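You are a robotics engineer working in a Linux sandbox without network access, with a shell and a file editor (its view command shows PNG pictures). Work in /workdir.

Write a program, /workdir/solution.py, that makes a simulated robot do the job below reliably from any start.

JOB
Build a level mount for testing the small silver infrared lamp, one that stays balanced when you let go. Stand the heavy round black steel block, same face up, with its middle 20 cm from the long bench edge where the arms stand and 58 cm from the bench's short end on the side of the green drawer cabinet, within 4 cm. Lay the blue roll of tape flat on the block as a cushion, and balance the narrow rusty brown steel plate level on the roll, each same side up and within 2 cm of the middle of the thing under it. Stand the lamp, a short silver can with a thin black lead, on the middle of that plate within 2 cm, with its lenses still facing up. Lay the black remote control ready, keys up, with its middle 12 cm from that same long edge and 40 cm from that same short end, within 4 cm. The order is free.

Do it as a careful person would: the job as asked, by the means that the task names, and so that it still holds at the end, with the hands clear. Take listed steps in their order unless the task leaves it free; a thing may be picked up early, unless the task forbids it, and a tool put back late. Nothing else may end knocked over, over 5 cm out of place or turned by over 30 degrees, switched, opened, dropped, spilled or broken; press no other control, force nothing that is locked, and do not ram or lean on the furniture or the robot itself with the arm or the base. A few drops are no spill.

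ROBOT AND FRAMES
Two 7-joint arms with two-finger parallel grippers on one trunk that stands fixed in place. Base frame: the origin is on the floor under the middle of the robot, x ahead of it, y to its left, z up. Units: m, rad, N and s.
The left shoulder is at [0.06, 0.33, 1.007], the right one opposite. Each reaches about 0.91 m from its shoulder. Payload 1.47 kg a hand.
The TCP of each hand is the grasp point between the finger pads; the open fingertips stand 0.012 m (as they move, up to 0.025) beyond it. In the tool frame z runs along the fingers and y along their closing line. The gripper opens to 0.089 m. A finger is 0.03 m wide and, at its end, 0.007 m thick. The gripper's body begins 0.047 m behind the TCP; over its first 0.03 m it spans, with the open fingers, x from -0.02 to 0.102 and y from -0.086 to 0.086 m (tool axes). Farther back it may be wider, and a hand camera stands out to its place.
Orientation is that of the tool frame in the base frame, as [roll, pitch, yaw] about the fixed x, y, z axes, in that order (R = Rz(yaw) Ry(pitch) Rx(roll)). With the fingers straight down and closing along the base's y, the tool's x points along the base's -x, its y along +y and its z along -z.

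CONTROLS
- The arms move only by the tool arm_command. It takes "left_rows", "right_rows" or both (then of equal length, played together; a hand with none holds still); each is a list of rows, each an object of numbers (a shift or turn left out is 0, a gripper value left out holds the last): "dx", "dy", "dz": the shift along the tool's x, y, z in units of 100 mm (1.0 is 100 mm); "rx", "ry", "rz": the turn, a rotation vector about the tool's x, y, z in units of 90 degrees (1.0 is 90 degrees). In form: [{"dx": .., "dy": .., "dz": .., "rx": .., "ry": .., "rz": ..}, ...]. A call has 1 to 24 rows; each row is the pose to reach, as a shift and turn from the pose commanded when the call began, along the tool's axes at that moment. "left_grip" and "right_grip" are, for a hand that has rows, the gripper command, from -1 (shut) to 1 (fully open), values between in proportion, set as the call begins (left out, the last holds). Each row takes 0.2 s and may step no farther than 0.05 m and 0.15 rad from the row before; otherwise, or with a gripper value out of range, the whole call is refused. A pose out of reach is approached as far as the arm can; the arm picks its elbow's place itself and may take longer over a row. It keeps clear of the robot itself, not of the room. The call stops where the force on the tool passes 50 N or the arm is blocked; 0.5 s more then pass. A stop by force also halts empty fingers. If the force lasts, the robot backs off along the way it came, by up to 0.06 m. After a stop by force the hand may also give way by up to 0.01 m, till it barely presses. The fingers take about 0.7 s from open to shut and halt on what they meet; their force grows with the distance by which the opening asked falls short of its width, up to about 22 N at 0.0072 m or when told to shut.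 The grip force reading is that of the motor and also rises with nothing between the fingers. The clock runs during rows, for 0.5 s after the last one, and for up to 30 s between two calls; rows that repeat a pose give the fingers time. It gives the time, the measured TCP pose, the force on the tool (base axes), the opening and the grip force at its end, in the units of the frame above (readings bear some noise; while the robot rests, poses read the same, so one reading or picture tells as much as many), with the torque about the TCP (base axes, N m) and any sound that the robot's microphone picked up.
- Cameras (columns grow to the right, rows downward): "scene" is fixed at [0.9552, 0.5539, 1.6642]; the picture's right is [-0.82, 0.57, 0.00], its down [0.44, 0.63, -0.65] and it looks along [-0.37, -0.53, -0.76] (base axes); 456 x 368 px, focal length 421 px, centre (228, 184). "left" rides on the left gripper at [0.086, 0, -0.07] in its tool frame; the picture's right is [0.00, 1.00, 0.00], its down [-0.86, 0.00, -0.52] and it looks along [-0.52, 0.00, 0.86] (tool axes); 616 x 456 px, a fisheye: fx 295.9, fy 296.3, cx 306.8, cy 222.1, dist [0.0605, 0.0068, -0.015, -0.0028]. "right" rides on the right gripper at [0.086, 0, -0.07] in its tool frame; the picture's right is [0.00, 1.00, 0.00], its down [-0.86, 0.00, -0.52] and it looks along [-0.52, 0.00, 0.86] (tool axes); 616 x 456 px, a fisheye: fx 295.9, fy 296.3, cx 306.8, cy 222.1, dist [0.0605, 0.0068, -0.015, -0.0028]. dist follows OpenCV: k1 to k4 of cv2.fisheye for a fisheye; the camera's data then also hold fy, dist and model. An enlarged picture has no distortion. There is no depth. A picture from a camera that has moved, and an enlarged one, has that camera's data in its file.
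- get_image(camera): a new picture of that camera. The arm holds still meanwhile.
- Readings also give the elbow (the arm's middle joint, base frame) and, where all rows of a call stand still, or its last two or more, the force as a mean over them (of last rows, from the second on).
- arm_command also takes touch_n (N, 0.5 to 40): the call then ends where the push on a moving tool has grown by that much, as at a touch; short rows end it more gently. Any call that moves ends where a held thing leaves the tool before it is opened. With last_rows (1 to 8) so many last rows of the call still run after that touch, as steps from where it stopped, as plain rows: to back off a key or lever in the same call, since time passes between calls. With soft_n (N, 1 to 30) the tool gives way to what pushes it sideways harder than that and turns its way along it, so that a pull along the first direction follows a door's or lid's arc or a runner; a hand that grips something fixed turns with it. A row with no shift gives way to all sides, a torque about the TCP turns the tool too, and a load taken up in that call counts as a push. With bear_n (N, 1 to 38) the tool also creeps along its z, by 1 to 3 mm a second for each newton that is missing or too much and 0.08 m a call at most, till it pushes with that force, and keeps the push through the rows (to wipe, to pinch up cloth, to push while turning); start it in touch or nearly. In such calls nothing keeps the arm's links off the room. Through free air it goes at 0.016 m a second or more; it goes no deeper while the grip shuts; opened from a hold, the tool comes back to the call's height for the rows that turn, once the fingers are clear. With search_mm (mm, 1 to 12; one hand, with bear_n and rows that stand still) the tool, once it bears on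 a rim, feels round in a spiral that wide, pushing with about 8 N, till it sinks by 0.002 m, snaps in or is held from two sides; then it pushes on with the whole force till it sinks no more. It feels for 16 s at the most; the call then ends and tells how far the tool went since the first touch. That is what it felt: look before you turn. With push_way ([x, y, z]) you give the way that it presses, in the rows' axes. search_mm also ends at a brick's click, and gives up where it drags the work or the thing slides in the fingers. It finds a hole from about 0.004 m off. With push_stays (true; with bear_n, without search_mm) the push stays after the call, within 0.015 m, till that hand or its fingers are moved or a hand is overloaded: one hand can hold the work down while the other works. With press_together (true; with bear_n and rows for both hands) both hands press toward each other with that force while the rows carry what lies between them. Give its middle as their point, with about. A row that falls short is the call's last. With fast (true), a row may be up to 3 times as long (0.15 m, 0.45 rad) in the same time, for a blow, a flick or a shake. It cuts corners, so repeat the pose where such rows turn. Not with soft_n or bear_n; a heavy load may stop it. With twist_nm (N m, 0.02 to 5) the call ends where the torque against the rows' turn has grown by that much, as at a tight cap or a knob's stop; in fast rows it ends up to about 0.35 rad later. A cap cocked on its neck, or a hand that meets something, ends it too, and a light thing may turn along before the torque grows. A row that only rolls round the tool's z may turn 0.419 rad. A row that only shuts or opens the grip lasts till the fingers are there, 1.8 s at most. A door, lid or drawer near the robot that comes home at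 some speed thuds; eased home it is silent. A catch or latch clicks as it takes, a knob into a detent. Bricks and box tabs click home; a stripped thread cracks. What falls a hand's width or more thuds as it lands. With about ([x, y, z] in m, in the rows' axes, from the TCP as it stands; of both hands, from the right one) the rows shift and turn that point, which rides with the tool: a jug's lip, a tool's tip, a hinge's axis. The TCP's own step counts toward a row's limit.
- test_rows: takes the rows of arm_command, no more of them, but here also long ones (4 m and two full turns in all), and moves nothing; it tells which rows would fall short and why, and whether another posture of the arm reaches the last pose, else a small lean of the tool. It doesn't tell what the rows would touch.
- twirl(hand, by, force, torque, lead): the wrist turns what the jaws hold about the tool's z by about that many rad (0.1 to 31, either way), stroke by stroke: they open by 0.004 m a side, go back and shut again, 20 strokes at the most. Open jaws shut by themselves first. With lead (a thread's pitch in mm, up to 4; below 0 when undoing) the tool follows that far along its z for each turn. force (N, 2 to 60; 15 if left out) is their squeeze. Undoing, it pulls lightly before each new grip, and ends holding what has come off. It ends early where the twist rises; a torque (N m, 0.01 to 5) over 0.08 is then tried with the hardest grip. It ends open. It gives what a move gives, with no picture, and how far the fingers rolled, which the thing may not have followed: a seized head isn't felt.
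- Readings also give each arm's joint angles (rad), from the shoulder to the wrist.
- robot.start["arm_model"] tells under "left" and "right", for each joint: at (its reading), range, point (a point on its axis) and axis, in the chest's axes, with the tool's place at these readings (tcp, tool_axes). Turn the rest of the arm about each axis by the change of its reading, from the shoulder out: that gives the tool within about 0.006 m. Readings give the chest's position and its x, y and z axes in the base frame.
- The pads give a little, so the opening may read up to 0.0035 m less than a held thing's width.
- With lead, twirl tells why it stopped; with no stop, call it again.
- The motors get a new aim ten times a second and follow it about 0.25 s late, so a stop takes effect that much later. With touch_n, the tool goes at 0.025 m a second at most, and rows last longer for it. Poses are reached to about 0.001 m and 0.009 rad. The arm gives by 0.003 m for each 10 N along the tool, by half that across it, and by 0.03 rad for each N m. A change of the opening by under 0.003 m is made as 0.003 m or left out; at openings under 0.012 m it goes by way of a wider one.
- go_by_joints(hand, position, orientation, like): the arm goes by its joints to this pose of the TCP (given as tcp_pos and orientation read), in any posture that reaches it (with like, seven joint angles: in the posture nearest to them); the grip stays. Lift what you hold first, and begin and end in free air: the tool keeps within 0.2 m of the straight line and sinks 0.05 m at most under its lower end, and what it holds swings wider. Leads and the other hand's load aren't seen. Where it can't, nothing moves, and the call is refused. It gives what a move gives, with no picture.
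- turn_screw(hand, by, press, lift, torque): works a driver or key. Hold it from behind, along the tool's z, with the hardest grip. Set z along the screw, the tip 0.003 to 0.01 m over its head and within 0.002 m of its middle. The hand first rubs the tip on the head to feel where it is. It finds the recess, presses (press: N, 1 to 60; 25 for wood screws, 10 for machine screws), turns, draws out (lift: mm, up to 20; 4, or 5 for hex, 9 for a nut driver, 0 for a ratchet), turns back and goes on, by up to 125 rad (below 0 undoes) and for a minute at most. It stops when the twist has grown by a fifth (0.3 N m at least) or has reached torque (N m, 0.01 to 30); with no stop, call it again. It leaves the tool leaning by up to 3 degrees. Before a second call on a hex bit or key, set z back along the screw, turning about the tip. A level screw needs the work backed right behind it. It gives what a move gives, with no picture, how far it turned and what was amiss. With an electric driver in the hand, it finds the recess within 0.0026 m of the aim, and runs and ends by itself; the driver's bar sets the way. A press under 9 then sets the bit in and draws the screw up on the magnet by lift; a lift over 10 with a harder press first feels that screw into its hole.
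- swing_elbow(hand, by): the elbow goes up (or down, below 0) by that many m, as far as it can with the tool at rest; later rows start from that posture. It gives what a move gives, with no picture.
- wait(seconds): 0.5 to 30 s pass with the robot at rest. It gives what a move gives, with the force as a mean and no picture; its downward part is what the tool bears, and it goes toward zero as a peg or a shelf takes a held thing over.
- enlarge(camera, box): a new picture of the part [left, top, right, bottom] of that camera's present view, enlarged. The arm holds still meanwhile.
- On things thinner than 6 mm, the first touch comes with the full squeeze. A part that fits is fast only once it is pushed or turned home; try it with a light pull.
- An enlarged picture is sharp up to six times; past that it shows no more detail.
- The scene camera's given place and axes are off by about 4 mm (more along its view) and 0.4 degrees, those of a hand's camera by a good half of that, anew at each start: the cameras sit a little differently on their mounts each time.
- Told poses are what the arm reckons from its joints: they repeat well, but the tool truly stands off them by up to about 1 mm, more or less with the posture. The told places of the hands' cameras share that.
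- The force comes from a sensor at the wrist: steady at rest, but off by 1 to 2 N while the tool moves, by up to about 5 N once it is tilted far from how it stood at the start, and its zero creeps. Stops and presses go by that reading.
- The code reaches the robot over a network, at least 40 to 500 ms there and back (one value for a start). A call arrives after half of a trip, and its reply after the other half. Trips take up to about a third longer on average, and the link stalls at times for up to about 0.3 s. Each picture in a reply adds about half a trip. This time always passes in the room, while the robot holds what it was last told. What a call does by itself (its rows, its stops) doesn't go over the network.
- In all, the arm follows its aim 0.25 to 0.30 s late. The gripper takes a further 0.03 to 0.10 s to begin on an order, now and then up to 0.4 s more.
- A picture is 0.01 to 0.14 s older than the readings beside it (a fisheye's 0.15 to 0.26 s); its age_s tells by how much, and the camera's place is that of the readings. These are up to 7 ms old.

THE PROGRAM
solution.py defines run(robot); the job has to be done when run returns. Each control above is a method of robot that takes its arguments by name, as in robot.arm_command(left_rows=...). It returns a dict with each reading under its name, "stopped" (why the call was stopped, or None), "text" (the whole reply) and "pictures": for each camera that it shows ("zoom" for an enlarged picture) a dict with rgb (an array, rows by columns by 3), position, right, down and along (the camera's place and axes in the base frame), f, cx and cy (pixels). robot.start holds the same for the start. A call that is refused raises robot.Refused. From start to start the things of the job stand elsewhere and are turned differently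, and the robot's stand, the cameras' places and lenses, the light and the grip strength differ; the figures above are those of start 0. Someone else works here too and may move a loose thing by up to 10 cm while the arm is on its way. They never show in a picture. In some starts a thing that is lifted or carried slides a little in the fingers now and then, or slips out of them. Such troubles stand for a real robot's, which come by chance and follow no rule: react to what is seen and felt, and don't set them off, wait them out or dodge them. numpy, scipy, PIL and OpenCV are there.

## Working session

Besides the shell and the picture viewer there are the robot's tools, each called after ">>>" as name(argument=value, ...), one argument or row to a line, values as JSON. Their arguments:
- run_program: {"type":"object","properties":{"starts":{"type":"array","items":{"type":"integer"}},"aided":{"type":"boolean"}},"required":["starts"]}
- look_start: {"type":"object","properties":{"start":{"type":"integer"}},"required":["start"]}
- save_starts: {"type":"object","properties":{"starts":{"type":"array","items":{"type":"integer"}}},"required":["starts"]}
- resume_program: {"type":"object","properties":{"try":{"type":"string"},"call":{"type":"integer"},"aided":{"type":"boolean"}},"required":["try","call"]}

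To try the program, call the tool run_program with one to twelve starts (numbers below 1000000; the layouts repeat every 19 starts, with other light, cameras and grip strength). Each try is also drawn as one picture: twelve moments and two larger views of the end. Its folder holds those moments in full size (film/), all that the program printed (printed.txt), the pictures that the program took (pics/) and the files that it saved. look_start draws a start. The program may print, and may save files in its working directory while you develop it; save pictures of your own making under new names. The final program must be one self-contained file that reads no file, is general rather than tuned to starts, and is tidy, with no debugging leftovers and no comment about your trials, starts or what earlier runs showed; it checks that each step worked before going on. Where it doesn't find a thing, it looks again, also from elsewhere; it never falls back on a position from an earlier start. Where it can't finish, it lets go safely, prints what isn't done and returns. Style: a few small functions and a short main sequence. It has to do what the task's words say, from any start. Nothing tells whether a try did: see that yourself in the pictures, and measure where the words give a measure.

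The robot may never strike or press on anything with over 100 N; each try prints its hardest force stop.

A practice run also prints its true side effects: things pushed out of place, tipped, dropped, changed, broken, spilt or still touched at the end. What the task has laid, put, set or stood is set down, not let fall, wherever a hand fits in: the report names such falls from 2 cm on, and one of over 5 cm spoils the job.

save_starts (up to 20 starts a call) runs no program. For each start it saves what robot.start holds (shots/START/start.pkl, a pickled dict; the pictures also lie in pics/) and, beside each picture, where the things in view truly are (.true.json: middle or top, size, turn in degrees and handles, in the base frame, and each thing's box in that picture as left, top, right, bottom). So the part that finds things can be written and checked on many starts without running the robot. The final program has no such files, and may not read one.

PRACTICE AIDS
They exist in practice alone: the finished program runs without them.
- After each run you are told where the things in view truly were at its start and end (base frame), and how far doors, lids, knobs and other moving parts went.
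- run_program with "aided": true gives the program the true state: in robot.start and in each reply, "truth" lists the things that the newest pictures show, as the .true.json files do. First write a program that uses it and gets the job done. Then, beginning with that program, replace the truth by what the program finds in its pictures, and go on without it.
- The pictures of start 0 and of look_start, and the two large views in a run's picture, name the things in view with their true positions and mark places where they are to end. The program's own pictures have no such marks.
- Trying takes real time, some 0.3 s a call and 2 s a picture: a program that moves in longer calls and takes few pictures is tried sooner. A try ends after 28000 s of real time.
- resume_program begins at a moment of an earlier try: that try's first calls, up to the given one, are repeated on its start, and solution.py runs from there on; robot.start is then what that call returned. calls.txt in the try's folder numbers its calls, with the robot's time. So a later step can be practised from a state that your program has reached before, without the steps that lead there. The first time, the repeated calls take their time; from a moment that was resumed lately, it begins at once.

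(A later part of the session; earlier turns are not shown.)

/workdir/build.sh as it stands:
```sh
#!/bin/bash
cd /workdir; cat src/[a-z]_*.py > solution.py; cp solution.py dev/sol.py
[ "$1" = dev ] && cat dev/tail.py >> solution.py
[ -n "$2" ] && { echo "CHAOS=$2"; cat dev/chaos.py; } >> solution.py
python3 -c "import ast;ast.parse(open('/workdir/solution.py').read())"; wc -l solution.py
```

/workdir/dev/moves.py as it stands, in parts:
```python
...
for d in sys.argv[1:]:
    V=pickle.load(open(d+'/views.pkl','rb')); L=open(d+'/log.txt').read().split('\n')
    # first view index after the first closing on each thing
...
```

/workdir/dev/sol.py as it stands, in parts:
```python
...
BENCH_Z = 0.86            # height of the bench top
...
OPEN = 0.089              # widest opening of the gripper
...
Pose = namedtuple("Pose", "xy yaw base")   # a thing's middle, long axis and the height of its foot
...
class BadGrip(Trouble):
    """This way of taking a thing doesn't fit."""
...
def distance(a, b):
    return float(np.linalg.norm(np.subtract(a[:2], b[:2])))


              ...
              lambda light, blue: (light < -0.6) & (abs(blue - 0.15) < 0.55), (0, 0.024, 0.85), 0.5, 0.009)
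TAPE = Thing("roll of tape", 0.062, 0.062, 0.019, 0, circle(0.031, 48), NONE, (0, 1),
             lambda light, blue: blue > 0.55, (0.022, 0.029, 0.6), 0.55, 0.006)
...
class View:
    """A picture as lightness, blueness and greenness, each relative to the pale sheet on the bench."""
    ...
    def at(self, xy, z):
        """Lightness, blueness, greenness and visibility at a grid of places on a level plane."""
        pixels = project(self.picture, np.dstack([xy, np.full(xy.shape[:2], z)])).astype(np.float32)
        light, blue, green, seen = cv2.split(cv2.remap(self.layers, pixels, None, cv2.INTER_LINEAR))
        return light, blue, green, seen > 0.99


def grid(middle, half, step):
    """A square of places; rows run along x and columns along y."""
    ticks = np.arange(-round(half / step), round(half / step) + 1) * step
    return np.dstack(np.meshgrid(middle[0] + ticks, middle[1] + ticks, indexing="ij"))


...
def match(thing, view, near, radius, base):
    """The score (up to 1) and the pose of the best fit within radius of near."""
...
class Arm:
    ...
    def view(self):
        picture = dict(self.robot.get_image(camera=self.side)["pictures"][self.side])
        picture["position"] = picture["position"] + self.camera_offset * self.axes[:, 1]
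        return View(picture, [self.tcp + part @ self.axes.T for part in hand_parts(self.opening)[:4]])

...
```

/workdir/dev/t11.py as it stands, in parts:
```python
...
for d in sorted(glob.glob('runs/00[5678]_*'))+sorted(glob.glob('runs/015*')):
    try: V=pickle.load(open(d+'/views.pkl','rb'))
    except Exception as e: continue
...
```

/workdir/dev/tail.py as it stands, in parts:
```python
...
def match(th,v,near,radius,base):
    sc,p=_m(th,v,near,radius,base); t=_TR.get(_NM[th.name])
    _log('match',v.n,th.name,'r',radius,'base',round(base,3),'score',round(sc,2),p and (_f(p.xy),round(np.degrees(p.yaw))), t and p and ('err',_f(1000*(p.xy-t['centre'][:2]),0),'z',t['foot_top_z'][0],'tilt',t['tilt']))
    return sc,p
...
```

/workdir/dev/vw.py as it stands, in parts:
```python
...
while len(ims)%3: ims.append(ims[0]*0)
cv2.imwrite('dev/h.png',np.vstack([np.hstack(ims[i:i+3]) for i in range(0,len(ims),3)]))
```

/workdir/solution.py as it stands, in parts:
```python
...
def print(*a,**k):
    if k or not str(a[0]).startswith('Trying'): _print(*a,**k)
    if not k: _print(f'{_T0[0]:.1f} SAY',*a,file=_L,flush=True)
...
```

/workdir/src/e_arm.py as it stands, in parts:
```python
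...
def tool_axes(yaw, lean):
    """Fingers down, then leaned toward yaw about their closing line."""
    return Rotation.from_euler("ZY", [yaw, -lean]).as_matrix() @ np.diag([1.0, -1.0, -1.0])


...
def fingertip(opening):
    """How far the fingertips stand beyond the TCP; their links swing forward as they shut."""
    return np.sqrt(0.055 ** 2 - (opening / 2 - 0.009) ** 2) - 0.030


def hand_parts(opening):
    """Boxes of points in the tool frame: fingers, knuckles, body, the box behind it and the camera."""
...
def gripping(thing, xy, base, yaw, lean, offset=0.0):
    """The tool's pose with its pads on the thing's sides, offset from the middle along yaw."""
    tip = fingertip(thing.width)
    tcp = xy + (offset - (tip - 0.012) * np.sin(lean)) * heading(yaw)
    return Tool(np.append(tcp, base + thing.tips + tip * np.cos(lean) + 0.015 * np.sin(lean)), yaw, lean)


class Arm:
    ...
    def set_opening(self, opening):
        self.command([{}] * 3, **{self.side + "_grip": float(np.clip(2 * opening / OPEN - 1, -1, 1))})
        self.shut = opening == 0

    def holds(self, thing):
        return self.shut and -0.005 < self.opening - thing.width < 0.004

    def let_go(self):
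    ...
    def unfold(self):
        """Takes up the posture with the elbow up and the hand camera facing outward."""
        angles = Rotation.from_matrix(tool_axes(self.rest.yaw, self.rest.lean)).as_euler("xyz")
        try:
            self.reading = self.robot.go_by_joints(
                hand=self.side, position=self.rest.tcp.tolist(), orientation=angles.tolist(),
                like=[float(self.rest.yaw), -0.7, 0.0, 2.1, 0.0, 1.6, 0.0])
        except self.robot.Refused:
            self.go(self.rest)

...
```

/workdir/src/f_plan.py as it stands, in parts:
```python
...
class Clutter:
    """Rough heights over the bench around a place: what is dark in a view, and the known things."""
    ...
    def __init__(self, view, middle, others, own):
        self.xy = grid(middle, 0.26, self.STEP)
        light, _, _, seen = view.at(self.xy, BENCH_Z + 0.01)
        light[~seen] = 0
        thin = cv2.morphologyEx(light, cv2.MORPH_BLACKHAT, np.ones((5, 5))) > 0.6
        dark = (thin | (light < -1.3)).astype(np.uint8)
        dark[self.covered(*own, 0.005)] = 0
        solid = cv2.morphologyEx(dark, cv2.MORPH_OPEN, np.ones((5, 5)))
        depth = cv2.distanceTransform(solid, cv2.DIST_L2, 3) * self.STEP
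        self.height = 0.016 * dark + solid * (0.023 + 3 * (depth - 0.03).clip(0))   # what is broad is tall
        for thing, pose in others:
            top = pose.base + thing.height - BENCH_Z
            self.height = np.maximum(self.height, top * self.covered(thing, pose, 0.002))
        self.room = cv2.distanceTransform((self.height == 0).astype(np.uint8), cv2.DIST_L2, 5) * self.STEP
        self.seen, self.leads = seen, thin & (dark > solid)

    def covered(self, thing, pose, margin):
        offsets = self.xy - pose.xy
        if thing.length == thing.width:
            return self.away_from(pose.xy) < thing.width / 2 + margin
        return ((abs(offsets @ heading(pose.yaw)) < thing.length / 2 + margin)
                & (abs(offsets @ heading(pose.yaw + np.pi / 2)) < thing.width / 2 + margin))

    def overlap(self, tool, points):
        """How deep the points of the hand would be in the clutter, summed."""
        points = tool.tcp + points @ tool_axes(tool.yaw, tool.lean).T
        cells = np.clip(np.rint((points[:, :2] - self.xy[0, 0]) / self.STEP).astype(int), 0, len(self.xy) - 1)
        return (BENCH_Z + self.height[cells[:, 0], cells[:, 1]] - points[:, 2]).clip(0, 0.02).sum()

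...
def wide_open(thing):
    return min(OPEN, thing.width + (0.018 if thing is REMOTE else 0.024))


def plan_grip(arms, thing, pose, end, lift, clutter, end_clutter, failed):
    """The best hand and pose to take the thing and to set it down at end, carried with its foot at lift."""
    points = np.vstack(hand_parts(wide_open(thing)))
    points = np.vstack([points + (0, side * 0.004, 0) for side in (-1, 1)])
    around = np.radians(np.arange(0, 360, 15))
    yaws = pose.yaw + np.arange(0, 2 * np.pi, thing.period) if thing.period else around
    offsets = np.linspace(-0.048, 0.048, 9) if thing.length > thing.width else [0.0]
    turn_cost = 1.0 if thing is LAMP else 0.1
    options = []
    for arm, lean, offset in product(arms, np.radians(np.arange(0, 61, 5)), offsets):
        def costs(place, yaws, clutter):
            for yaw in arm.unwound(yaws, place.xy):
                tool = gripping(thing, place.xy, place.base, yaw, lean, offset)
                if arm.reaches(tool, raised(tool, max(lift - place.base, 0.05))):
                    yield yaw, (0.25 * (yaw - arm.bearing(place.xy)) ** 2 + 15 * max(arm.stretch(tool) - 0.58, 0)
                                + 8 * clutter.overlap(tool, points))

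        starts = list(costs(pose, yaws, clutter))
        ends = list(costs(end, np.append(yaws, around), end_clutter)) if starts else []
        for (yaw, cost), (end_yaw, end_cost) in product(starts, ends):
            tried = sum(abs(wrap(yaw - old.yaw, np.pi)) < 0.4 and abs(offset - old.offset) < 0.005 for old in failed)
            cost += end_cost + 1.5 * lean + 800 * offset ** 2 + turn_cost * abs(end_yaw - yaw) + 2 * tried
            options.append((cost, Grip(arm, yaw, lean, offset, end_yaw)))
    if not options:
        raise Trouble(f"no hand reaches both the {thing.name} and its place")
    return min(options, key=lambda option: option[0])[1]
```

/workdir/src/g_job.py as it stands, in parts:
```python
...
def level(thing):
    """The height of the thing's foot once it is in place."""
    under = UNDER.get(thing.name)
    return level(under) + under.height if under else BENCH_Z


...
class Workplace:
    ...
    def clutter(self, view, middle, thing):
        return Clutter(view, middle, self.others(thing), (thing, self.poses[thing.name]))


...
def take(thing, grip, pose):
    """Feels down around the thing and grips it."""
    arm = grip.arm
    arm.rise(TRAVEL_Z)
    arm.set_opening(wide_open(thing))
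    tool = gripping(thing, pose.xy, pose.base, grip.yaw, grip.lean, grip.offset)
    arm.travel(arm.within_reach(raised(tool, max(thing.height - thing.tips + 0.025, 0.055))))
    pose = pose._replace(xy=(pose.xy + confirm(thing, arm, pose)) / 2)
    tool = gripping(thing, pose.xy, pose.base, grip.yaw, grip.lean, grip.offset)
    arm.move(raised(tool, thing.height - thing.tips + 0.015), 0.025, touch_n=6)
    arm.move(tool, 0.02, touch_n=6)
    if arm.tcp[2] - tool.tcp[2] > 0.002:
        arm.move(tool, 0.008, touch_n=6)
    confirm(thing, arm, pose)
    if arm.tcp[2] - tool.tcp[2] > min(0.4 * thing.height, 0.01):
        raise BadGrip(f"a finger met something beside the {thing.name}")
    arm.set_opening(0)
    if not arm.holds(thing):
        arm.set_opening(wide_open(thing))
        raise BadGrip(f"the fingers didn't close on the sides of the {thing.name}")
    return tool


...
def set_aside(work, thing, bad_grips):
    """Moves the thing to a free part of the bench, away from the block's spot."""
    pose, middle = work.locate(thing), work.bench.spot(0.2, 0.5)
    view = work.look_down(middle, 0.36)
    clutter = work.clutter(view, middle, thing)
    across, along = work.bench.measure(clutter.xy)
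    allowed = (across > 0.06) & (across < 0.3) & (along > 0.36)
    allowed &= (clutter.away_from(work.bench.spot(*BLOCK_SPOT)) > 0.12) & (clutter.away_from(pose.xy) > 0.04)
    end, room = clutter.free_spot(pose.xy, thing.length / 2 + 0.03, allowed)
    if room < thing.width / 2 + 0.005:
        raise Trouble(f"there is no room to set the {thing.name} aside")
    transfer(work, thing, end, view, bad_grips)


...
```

View /workdir/runs/016_start21/film.png

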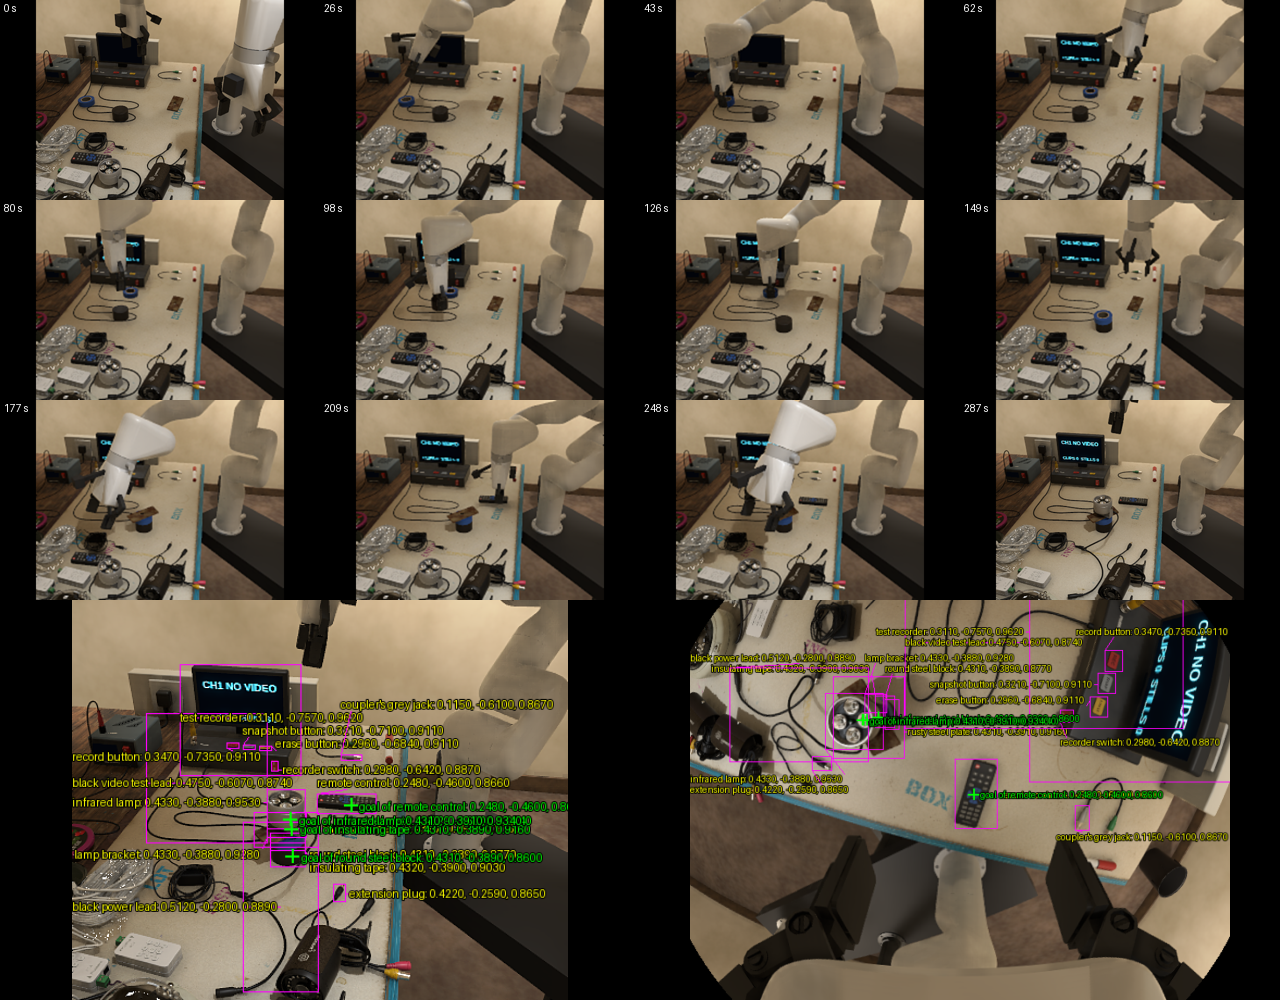

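```bash
cd /workdir && sed -n 18,34p runs/016_start31/calls.txt | cut -c1-170
```

```text
18 39.8 s arm_command
19 39.9 s get_image
20 41.8 s arm_command
21 44.0 s arm_command
22 44.1 s get_image
23 46.0 s arm_command
24 47.9 s arm_command
25 49.6 s arm_command
26 51.3 s arm_command
27 51.4 s get_image
28 53.7 s arm_command
29 55.4 s arm_command
30 55.4 s get_image
31 58.1 s arm_command
32 58.2 s get_image
33 61.4 s arm_command
34 61.5 s get_image
```

```bash
cd /workdir && cp dev/sol.py solution.py && cat >> solution.py <<'E'

def run(robot):
    import json
    def st(r):
        t=[t for t in r.get('truth') or [] if t['name']=='insulating tape']
        return t and (t[0]['centre'],t[0]['tilt'])
    for w in (0.080,0.074,0.068,0.062,0.056):
        r=robot.arm_command(right_rows=[{}]*3,right_grip=2*w/OPEN-1)
        p=robot.get_image(camera='right')
        print(w,r['right_grip_width'],r['right_wrist_force'],st(p))
    r=robot.arm_command(right_rows=[{}]*3,right_grip=0.93); print(st(robot.get_image(camera='right')))
    r=robot.arm_command(right_rows=[{}]*3,right_grip=2*0.056/OPEN-1); print(r['right_grip_width'],st(robot.get_image(camera='right')))
    r=robot.arm_command(right_rows=[{}]*3,right_grip=0.93); print(st(robot.get_image(camera='right')))
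    r=robot.arm_command(right_rows=[{}]*3,right_grip=-1); print(r['right_grip_width'],st(robot.get_image(camera='right')))
E
```

```text
(no output)
```

>>> resume_program(
  try="016_start31",
  call=22,
  aided=true,
)

```text
start 31: the program ran to its end; ended at 59 s after 18 calls; force stops 0; side effects: tape is still touched; picture: runs/017_start31/film.png
truly, at the start (base frame, m): round steel block middle [0.639, -0.096, 0.881], turned 8.0 degrees; test area top [0.51, -0.08, 0.86], turned -90.0 degrees; insulating tape middle [0.798, -0.165, 0.872], turned -104.0 degrees; rusty steel plate middle [0.522, -0.141, 0.863], turned -90.0 degrees; infrared lamp middle [0.618, 0.277, 0.895], turned -90.0 degrees; remote control middle [0.697, 0.212, 0.866], turned -90.0 degrees; camera stand middle [0.448, 0.244, 0.893], turned to -0.0 degrees (shut 0.0, open 70.0); extension jack middle [0.436, 0.143, 0.866], turned 173.0 degrees; pink power jack middle [0.386, 0.251, 0.866], turned -169.0 degrees; black power lead middle [0.414, 0.256, 0.869]; camera B2 video jack middle [0.387, 0.265, 0.867], turned 180.0 degrees; black video lead middle [0.414, 0.262, 0.868]; wing nut middle [0.475, 0.239, 0.873], turned to -0.0 degrees (shut 0.0, open 90.0); extension plug middle [0.481, 0.115, 0.865], turned -14.0 degrees; black extension lead middle [0.497, 0.188, 0.863]; bullet camera middle [0.489, 0.285, 0.892], turned -104.0 degrees
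truly, at the end (base frame, m): round steel block middle [0.639, -0.096, 0.881], turned 8.0 degrees; test area top [0.51, -0.08, 0.86], turned -90.0 degrees; insulating tape middle [0.788, -0.167, 0.872], turned -150.0 degrees; rusty steel plate middle [0.522, -0.141, 0.863], turned -90.0 degrees; infrared lamp middle [0.618, 0.277, 0.895], turned -90.0 degrees; remote control middle [0.697, 0.212, 0.866], turned -90.0 degrees; black video test lead middle [0.766, -0.091, 0.874]; record button middle [0.765, -0.275, 0.911], slid to -0.0 (shut 0.0, open 0.002); yellow test plug middle [0.85, -0.27, 0.938], turned -90.0 degrees; snapshot button middle [0.729, -0.275, 0.911], slid to -0.0 (shut 0.0, open 0.002); erase button middle [0.693, -0.275, 0.911], slid to -0.0 (shut 0.0, open 0.002); recorder switch middle [0.665, -0.243, 0.887], turned to -12.0 degrees (shut -12.0, open 12.0); test recorder middle [0.755, -0.315, 0.962], turned 180.0 degrees; supply switch middle [0.981, -0.216, 0.908], turned to -12.0 degrees (shut -12.0, open 12.0); black power test lead middle [1.021, -0.082, 0.883]; 12 volt supply middle [1.015, -0.284, 0.905], turned 180.0 degrees
truly, parts that move: camera stand turns from 0 (shut) to 70 (open) degrees: -0 at the start, -0 to 4.6 on the way, 4.6 at the end; wing nut turns from 0 (shut) to 90 (open) degrees: -0 at the start, -0 to -0 on the way, 0 at the end; recorder switch turns from -12 (shut) to 12 (open) degrees: -12 at the start, -12 to -12 on the way, -12 at the end; erase button slides from 0 (shut) to 2 (open) mm: -0 at the start, -0 to -0 on the way, -0 at the end; snapshot button slides from 0 (shut) to 2 (open) mm: -0 at the start, -0 to -0 on the way, -0 at the end; wing nut turns from 0 (shut) to 90 (open) degrees: -0 at the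 start, -0 to -0 on the way, -0 at the end; wing nut turns from 0 (shut) to 90 (open) degrees: 0 at the start, 0 to 0 on the way, 0 at the end; lamp bracket turns from 0 (shut) to 80 (open) degrees: 0 at the start, 0 to 0 on the way, 0 at the end
0.08 0.08 [0.2, 0.2, 0.0] ([0.798, -0.165, 0.872], 5)
0.074 0.074 [0.1, -0.1, -0.2] ([0.789, -0.176, 0.892], 65)
0.068 0.0679 [0.2, -0.1, -0.2] ([0.791, -0.173, 0.891], 60)
0.062 0.0619 [0.3, -0.2, -0.1] ([0.792, -0.169, 0.89], 54)
0.056 0.0559 [0.3, 0.1, -0.2] ([0.792, -0.166, 0.89], 50)
([0.793, -0.178, 0.873], 6)
0.06 ([0.789, -0.167, 0.872], 5)
([0.788, -0.167, 0.872], 5)
0.06 ([0.788, -0.167, 0.872], 5)
```

```bash
cd /workdir && cp -r src dev/src_v2 && python3 - <<'E'
p='src/f_plan.py'; s=open(p).read()
s=s.replace("""        dark[self.covered(*own, 0.005)] = 0
        solid = cv2.morphologyEx(dark, cv2.MORPH_OPEN, np.ones((5, 5)))
        depth = cv2.distanceTransform(solid, cv2.DIST_L2, 3) * self.STEP
        self.height = 0.016 * dark + solid * (0.023 + 3 * (depth - 0.03).clip(0))   # what is broad is tall
        for thing, pose in others:
            top = pose.base + thing.height - BENCH_Z
            self.height = np.maximum(self.height, top * self.covered(thing, pose, 0.002))
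        self.room = cv2.distanceTransform((self.height == 0).astype(np.uint8), cv2.DIST_L2, 5) * self.STEP
        self.seen, self.leads = seen, thin & (dark > solid)
""","""        for thing, pose in others + [own]:
            dark[self.covered(thing, pose, 0.005)] = 0
        solid = cv2.morphologyEx(dark, cv2.MORPH_OPEN, np.ones((5, 5)))
        depth = self.depth(solid)
        self.height = 0.016 * dark + solid * (0.023 + 3 * (depth - 0.03).clip(0))   # what is broad is tall
        self.from_device = self.depth(depth < 0.03) - 0.03
        self.height = np.maximum(self.height, 0.05 * (self.from_device < 0.02))     # and may have switches
        for thing, pose in others:
            top = pose.base + thing.height - BENCH_Z
            self.height = np.maximum(self.height, top * self.covered(thing, pose, 0.004))
        self.room = self.depth(self.height == 0)
        self.seen, self.leads = seen, thin & (dark > solid)

    def depth(self, region):
        return cv2.distanceTransform(region.astype(np.uint8), cv2.DIST_L2, 5) * self.STEP
""")
s=s.replace("""def plan_grip(arms, thing, pose, end, lift, clutter, end_clutter, failed):
    \"\"\"The best hand and pose to take the thing and to set it down at end, carried with its foot at lift.\"\"\"
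    points = np.vstack(hand_parts(wide_open(thing)))
    points = np.vstack([points + (0, side * 0.004, 0) for side in (-1, 1)])
""","""def hand_points(thing):
    \"\"\"Points of the open hand with some play, and close-set ones where its fingertips sweep as they shut.\"\"\"
    hand = np.vstack(hand_parts(wide_open(thing)))
    sweep = np.arange(thing.width / 2, wide_open(thing) / 2 + 0.014, 0.004)
    tips = list(product(np.arange(-0.02, 0.021, 0.004), np.append(sweep, -sweep), [fingertip(thing.width)]))
    return np.vstack([hand + (0, 0.004, 0), hand - (0, 0.004, 0), tips])


def plan_grip(arms, thing, pose, end, lift, clutter, end_clutter, failed):
    \"\"\"The best hand and pose to take the thing and to set it down at end, carried with its foot at lift.\"\"\"
    points = hand_points(thing)
""")
open(p,'w').write(s)
p='src/g_job.py'; s=open(p).read()
s=s.replace("""    arm.set_opening(0)
    if not arm.holds(thing):
        arm.set_opening(wide_open(thing))
        raise BadGrip(f"the fingers didn't close on the sides of the {thing.name}")
""","""    for opening in (thing.width - 0.007, 0):      # a thing that tips between the fingers isn't forced over
        arm.set_opening(opening)
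        if not arm.spans(thing):
            arm.set_opening(wide_open(thing))
            raise BadGrip(f"the fingers didn't close on the sides of the {thing.name}")
""")
s=s.replace("""    allowed = (across > 0.06) & (across < 0.3) & (along > 0.36)
""","""    allowed = (across > 0.06) & (across < 0.3) & (along > 0.3) & (clutter.from_device > 0.11)
""")
open(p,'w').write(s)
p='src/e_arm.py'; s=open(p).read()
s=s.replace("""    def holds(self, thing):
        return self.shut and -0.005 < self.opening - thing.width < 0.004
""","""    def spans(self, thing):
        return -0.005 < self.opening - thing.width < 0.004

    def holds(self, thing):
        return self.shut and self.spans(thing)
""")
open(p,'w').write(s)
E
./build.sh dev
cat > dev/t12.py <<'E'
# offline: clutter maps and plans for the first look at each thing in saved runs
import sys,pickle,numpy as np,glob,cv2,types
sys.path.insert(0,'dev'); import sol as S
NM={'steel block':'round steel block','roll of tape':'insulating tape','steel plate':'rusty steel plate','remote control':'remote control','infrared lamp':'infrared lamp'}
def arm(side):
    a=S.Arm.__new__(S.Arm); a.side=side; a.shoulder=np.array([0.06,0.33 if side=='left' else -0.33,1.007]); return a
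arms=[arm('left'),arm('right')]
th={t.name.split()[-1]:t for t in S.ORDER}[sys.argv[1]]
tiles=[]; seen=set()
import re
for d in sorted(glob.glob('runs/0*'),reverse=True):
    lay=int(d.split('start')[1])%19
    if lay in seen: continue
    try: V=pickle.load(open(d+'/views.pkl','rb'))
    except Exception: continue
    for n,(p,parts,tr) in enumerate(V):
        t=tr.get(NM[th.name])
        if n>7 and t and len(tr)==5 and 'dist' in p and S.distance(p['position'],t['centre'])<0.045 and 1.08<p['position'][2]<1.19 and t['foot_top_z'][0]<.88: break
    else: continue
    seen.add(lay); v=S.View(p,parts)
    poses={}
    for o in S.ORDER:
        tt=tr[NM[o.name]]; c=np.array(tt['centre'][:2]); b=S.BENCH_Z if tt['foot_top_z'][0]<.88 else S.level(o)
        sc,po=S.match(o,v,c,0.01,b)
        poses[o.name]=po if sc>.4 else S.Pose(c,0.,b)
    pose=poses[th.name]
    others=[(o,poses[o.name]) for o in S.ORDER if o is not th]
    cl=S.Clutter(v,pose.xy,others,(th,pose))
    free=S.Clutter(v,pose.xy,others,(th,pose)); free.height=free.height*0
    m=re.search(r"PLAN %s.*end \[(.*?)\]"%th.name,open(d+'/log.txt').read())
    end=S.Pose(np.array(eval(m.group(1))) if m else pose.xy,0.,S.BENCH_Z)
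    g=S.plan_grip(arms,th,pose,end,S.BENCH_Z+0.045,cl,free,[])
    tool=S.gripping(th,pose.xy,pose.base,g.yaw,g.lean,g.offset); pts=S.hand_points(th)
    ov=cl.overlap(tool,pts)
    light=v.at(cl.xy,.87)[0]; img=np.dstack([np.clip(np.exp(light)*200,0,255)]*3)
    img[...,2]=np.where(cl.height>0,np.clip(110+cl.height*2500,0,255),img[...,2])
    K=3; img=cv2.resize(img.astype(np.uint8),None,fx=K,fy=K,interpolation=cv2.INTER_NEAREST)
    P=tool.tcp+pts@S.tool_axes(tool.yaw,tool.lean).T
    for q in P[P[:,2]<S.BENCH_Z+0.06]:
        c=((q[:2]-cl.xy[0,0])/cl.STEP+.5)*K; img[int(c[0]),int(c[1])]=(0,255,0) if q[2]<S.BENCH_Z+.02 else (255,200,0)
    c=len(img)//2; img=np.ascontiguousarray(img[c-150:c+150,c-150:c+150][::-1,::-1])
    cv2.putText(img,f"{d[5:]} {g.arm.side[0]} {np.degrees(g.yaw):.0f}/{np.degrees(g.lean):.0f} o{g.offset:.3f} {8*ov:.2f}",(2,14),0,.45,(0,255,255),1); tiles.append(img)
while len(tiles)%6: tiles.append(tiles[0]*0)
cv2.imwrite('dev/h.png',np.vstack([np.hstack(tiles[i:i+6]) for i in range(0,len(tiles),6)]))
E
python3 dev/t12.py tape
```

```text
921 solution.py
```

View /workdir/dev/h.png

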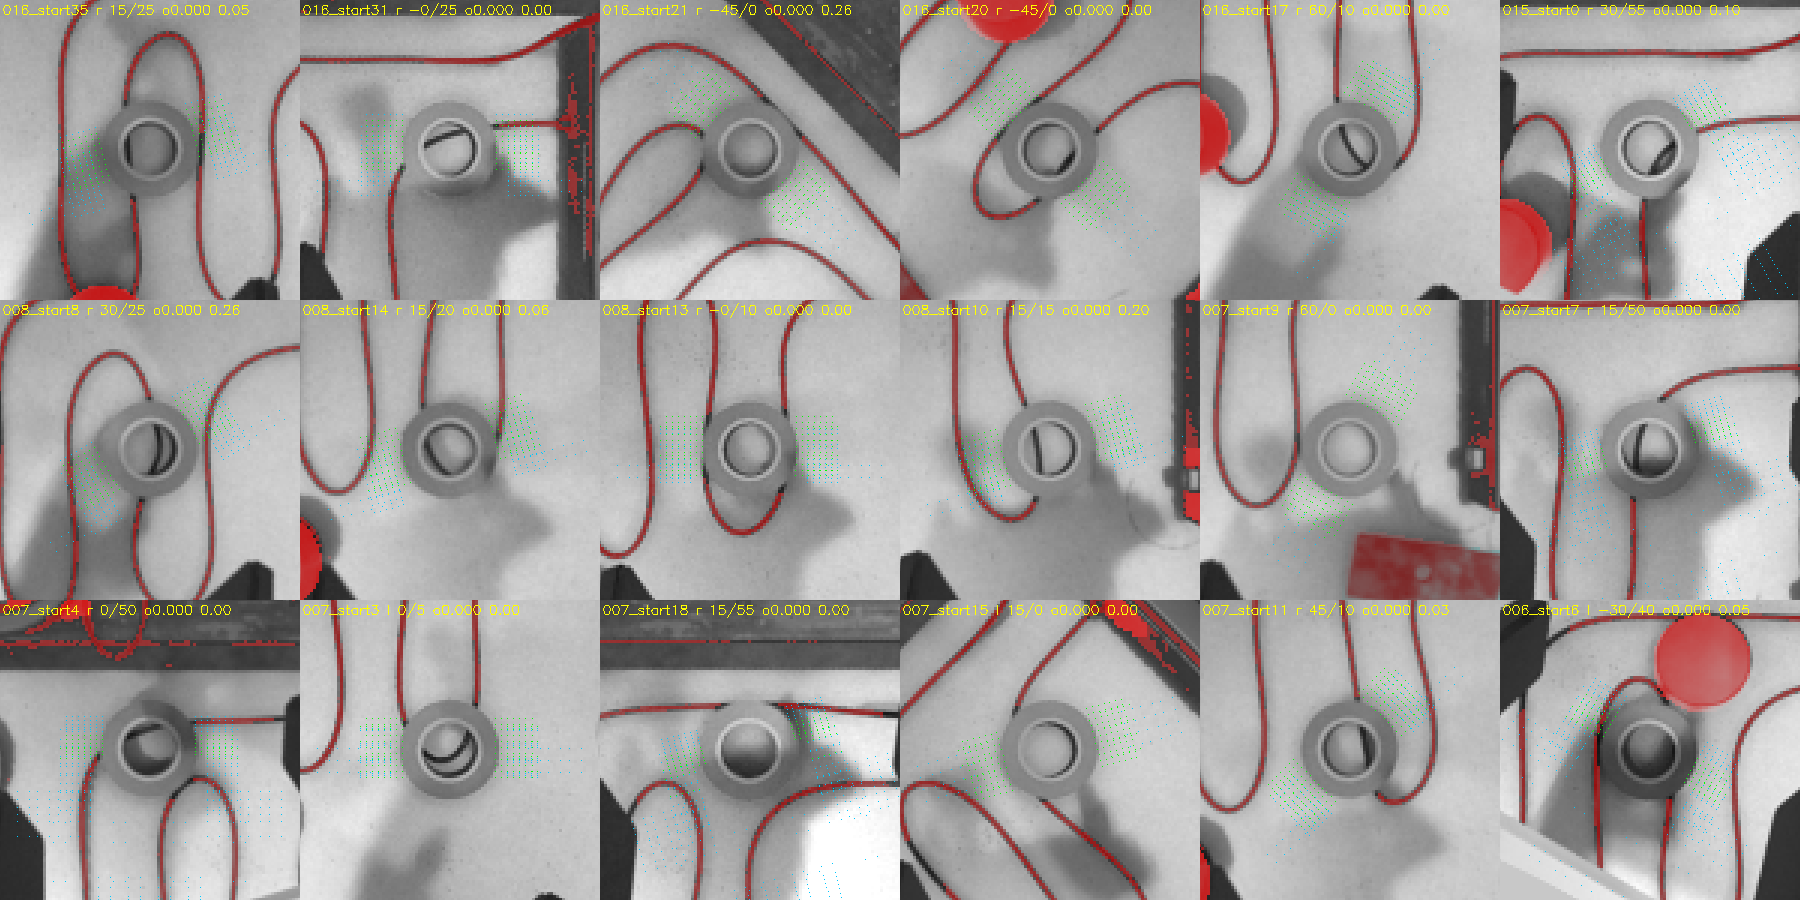

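```bash
cd /workdir && cat > dev/t13.py <<'E'
import sys,pickle,numpy as np,glob,cv2
sys.path.insert(0,'dev'); import sol as S
tiles=[]; seen=set()
for d in sorted(glob.glob('runs/0*'),reverse=True):
    lay=int(d.split('start')[1])
    if lay in seen: continue
    try: V=pickle.load(open(d+'/views.pkl','rb'))
    except Exception: continue
    seen.add(lay)
    p,parts,tr=V[6]; v=S.View(p,parts)
    xy=S.grid(p['position'][:2],0.3,0.002)
    light,blue,green,seen_=v.at(xy,.87)
    img=np.dstack([np.clip(np.exp(light)*200,0,255)]*3)
    m=(light<-0.9)&(blue>float(sys.argv[1]))&seen_
    img[m]=(0,0,255)
    img[(light<-1.3)&seen_&~m]=(255,0,0)
    img=np.ascontiguousarray(img.astype(np.uint8)[::-1,::-1][:300,:300])
    cv2.putText(img,d[5:],(2,14),0,.45,(0,255,255),1); tiles.append(img)
tiles=tiles[:24]
while len(tiles)%6: tiles.append(tiles[0]*0)
cv2.imwrite('dev/h.png',np.vstack([np.hstack(tiles[i:i+6]) for i in range(0,len(tiles),6)]))
E
python3 dev/t13.py 0.1
```

```text
(no output)
```

View /workdir/dev/h.png

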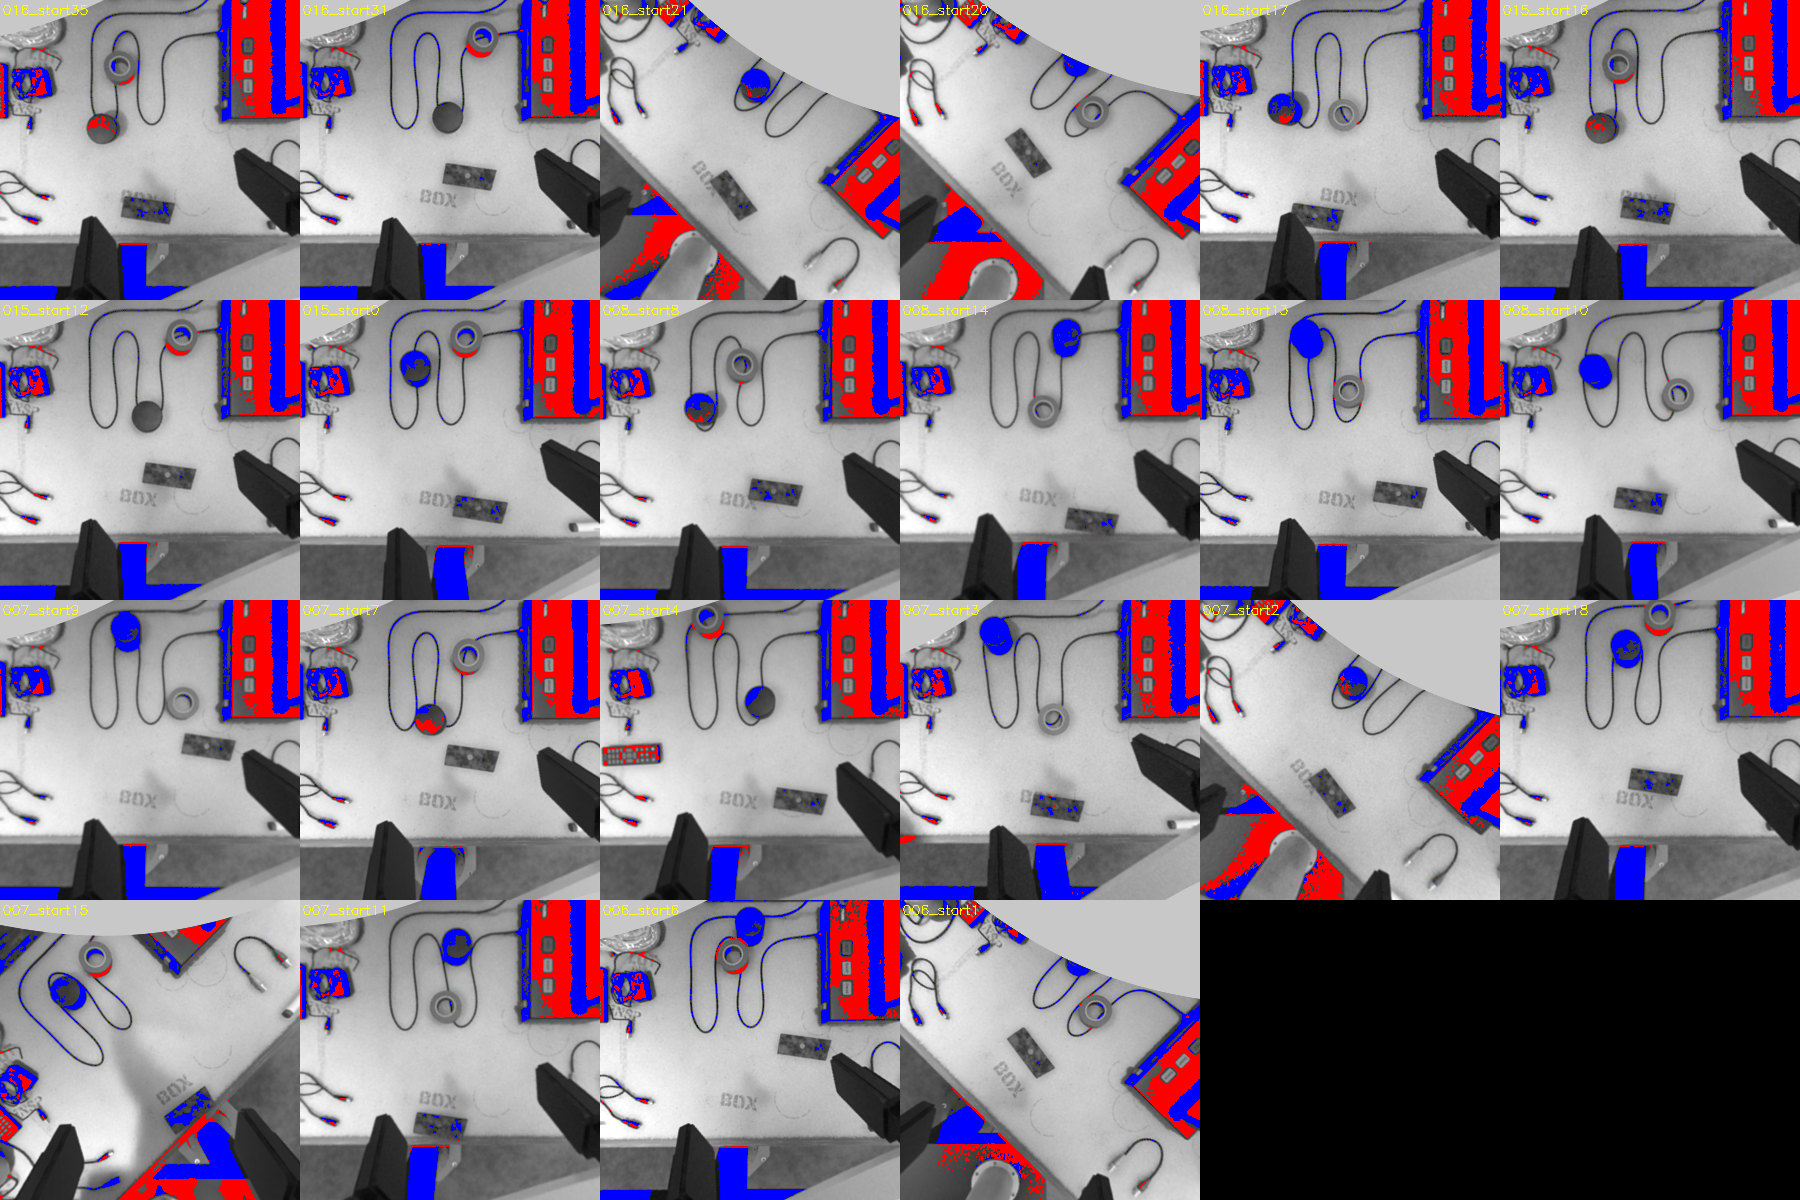

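```bash
cd /workdir && python3 - <<'E'
p='src/f_plan.py'; s=open(p).read()
s=s.replace("""        light, _, _, seen = view.at(self.xy, BENCH_Z + 0.01)""","""        light, blue, _, seen = view.at(self.xy, BENCH_Z + 0.01)""")
s=s.replace("""        dark = (thin | (light < -1.3)).astype(np.uint8)""","""        dark = (thin | (light < -1.3) | ((light < -0.85) & (blue > 0.05))).astype(np.uint8)   # shadows aren't bluish""")
s=s.replace("""        depth = self.depth(solid)
        self.height = 0.016 * dark + solid * (0.023 + 3 * (depth - 0.03).clip(0))   # what is broad is tall
        self.from_device = self.depth(depth < 0.03) - 0.03
        self.height = np.maximum(self.height, 0.05 * (self.from_device < 0.02))     # and may have switches
""","""        depth = self.depth(cv2.morphologyEx(solid, cv2.MORPH_CLOSE, np.ones((11, 11))))
        self.from_device = self.depth(depth < 0.035) - 0.035
        self.height = 0.02 * dark + solid * (0.019 + 3 * (depth - 0.035).clip(0))    # what is broad is tall
        self.height = np.maximum(self.height, 0.05 * (self.from_device < 0.02))      # and may have switches
""")
s=s.replace("np.arange(-0.02, 0.021, 0.004)","np.arange(-0.024, 0.025, 0.004)")
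s=s.replace("around = np.radians(np.arange(0, 360, 15))","around = np.radians(np.arange(0, 360, 10))")
open(p,'w').write(s)
p='src/g_job.py'; s=open(p).read()
s=s.replace("(across < 0.3) & (along > 0.3) & (clutter.from_device > 0.11)","(across < 0.25) & (along > 0.3) & (clutter.from_device > 0.11)")
open(p,'w').write(s)
E
./build.sh dev; time python3 dev/t12.py tape
```

```text
921 solution.py
real	0m7.717s
user	0m7.315s
sys	0m0.368s
```

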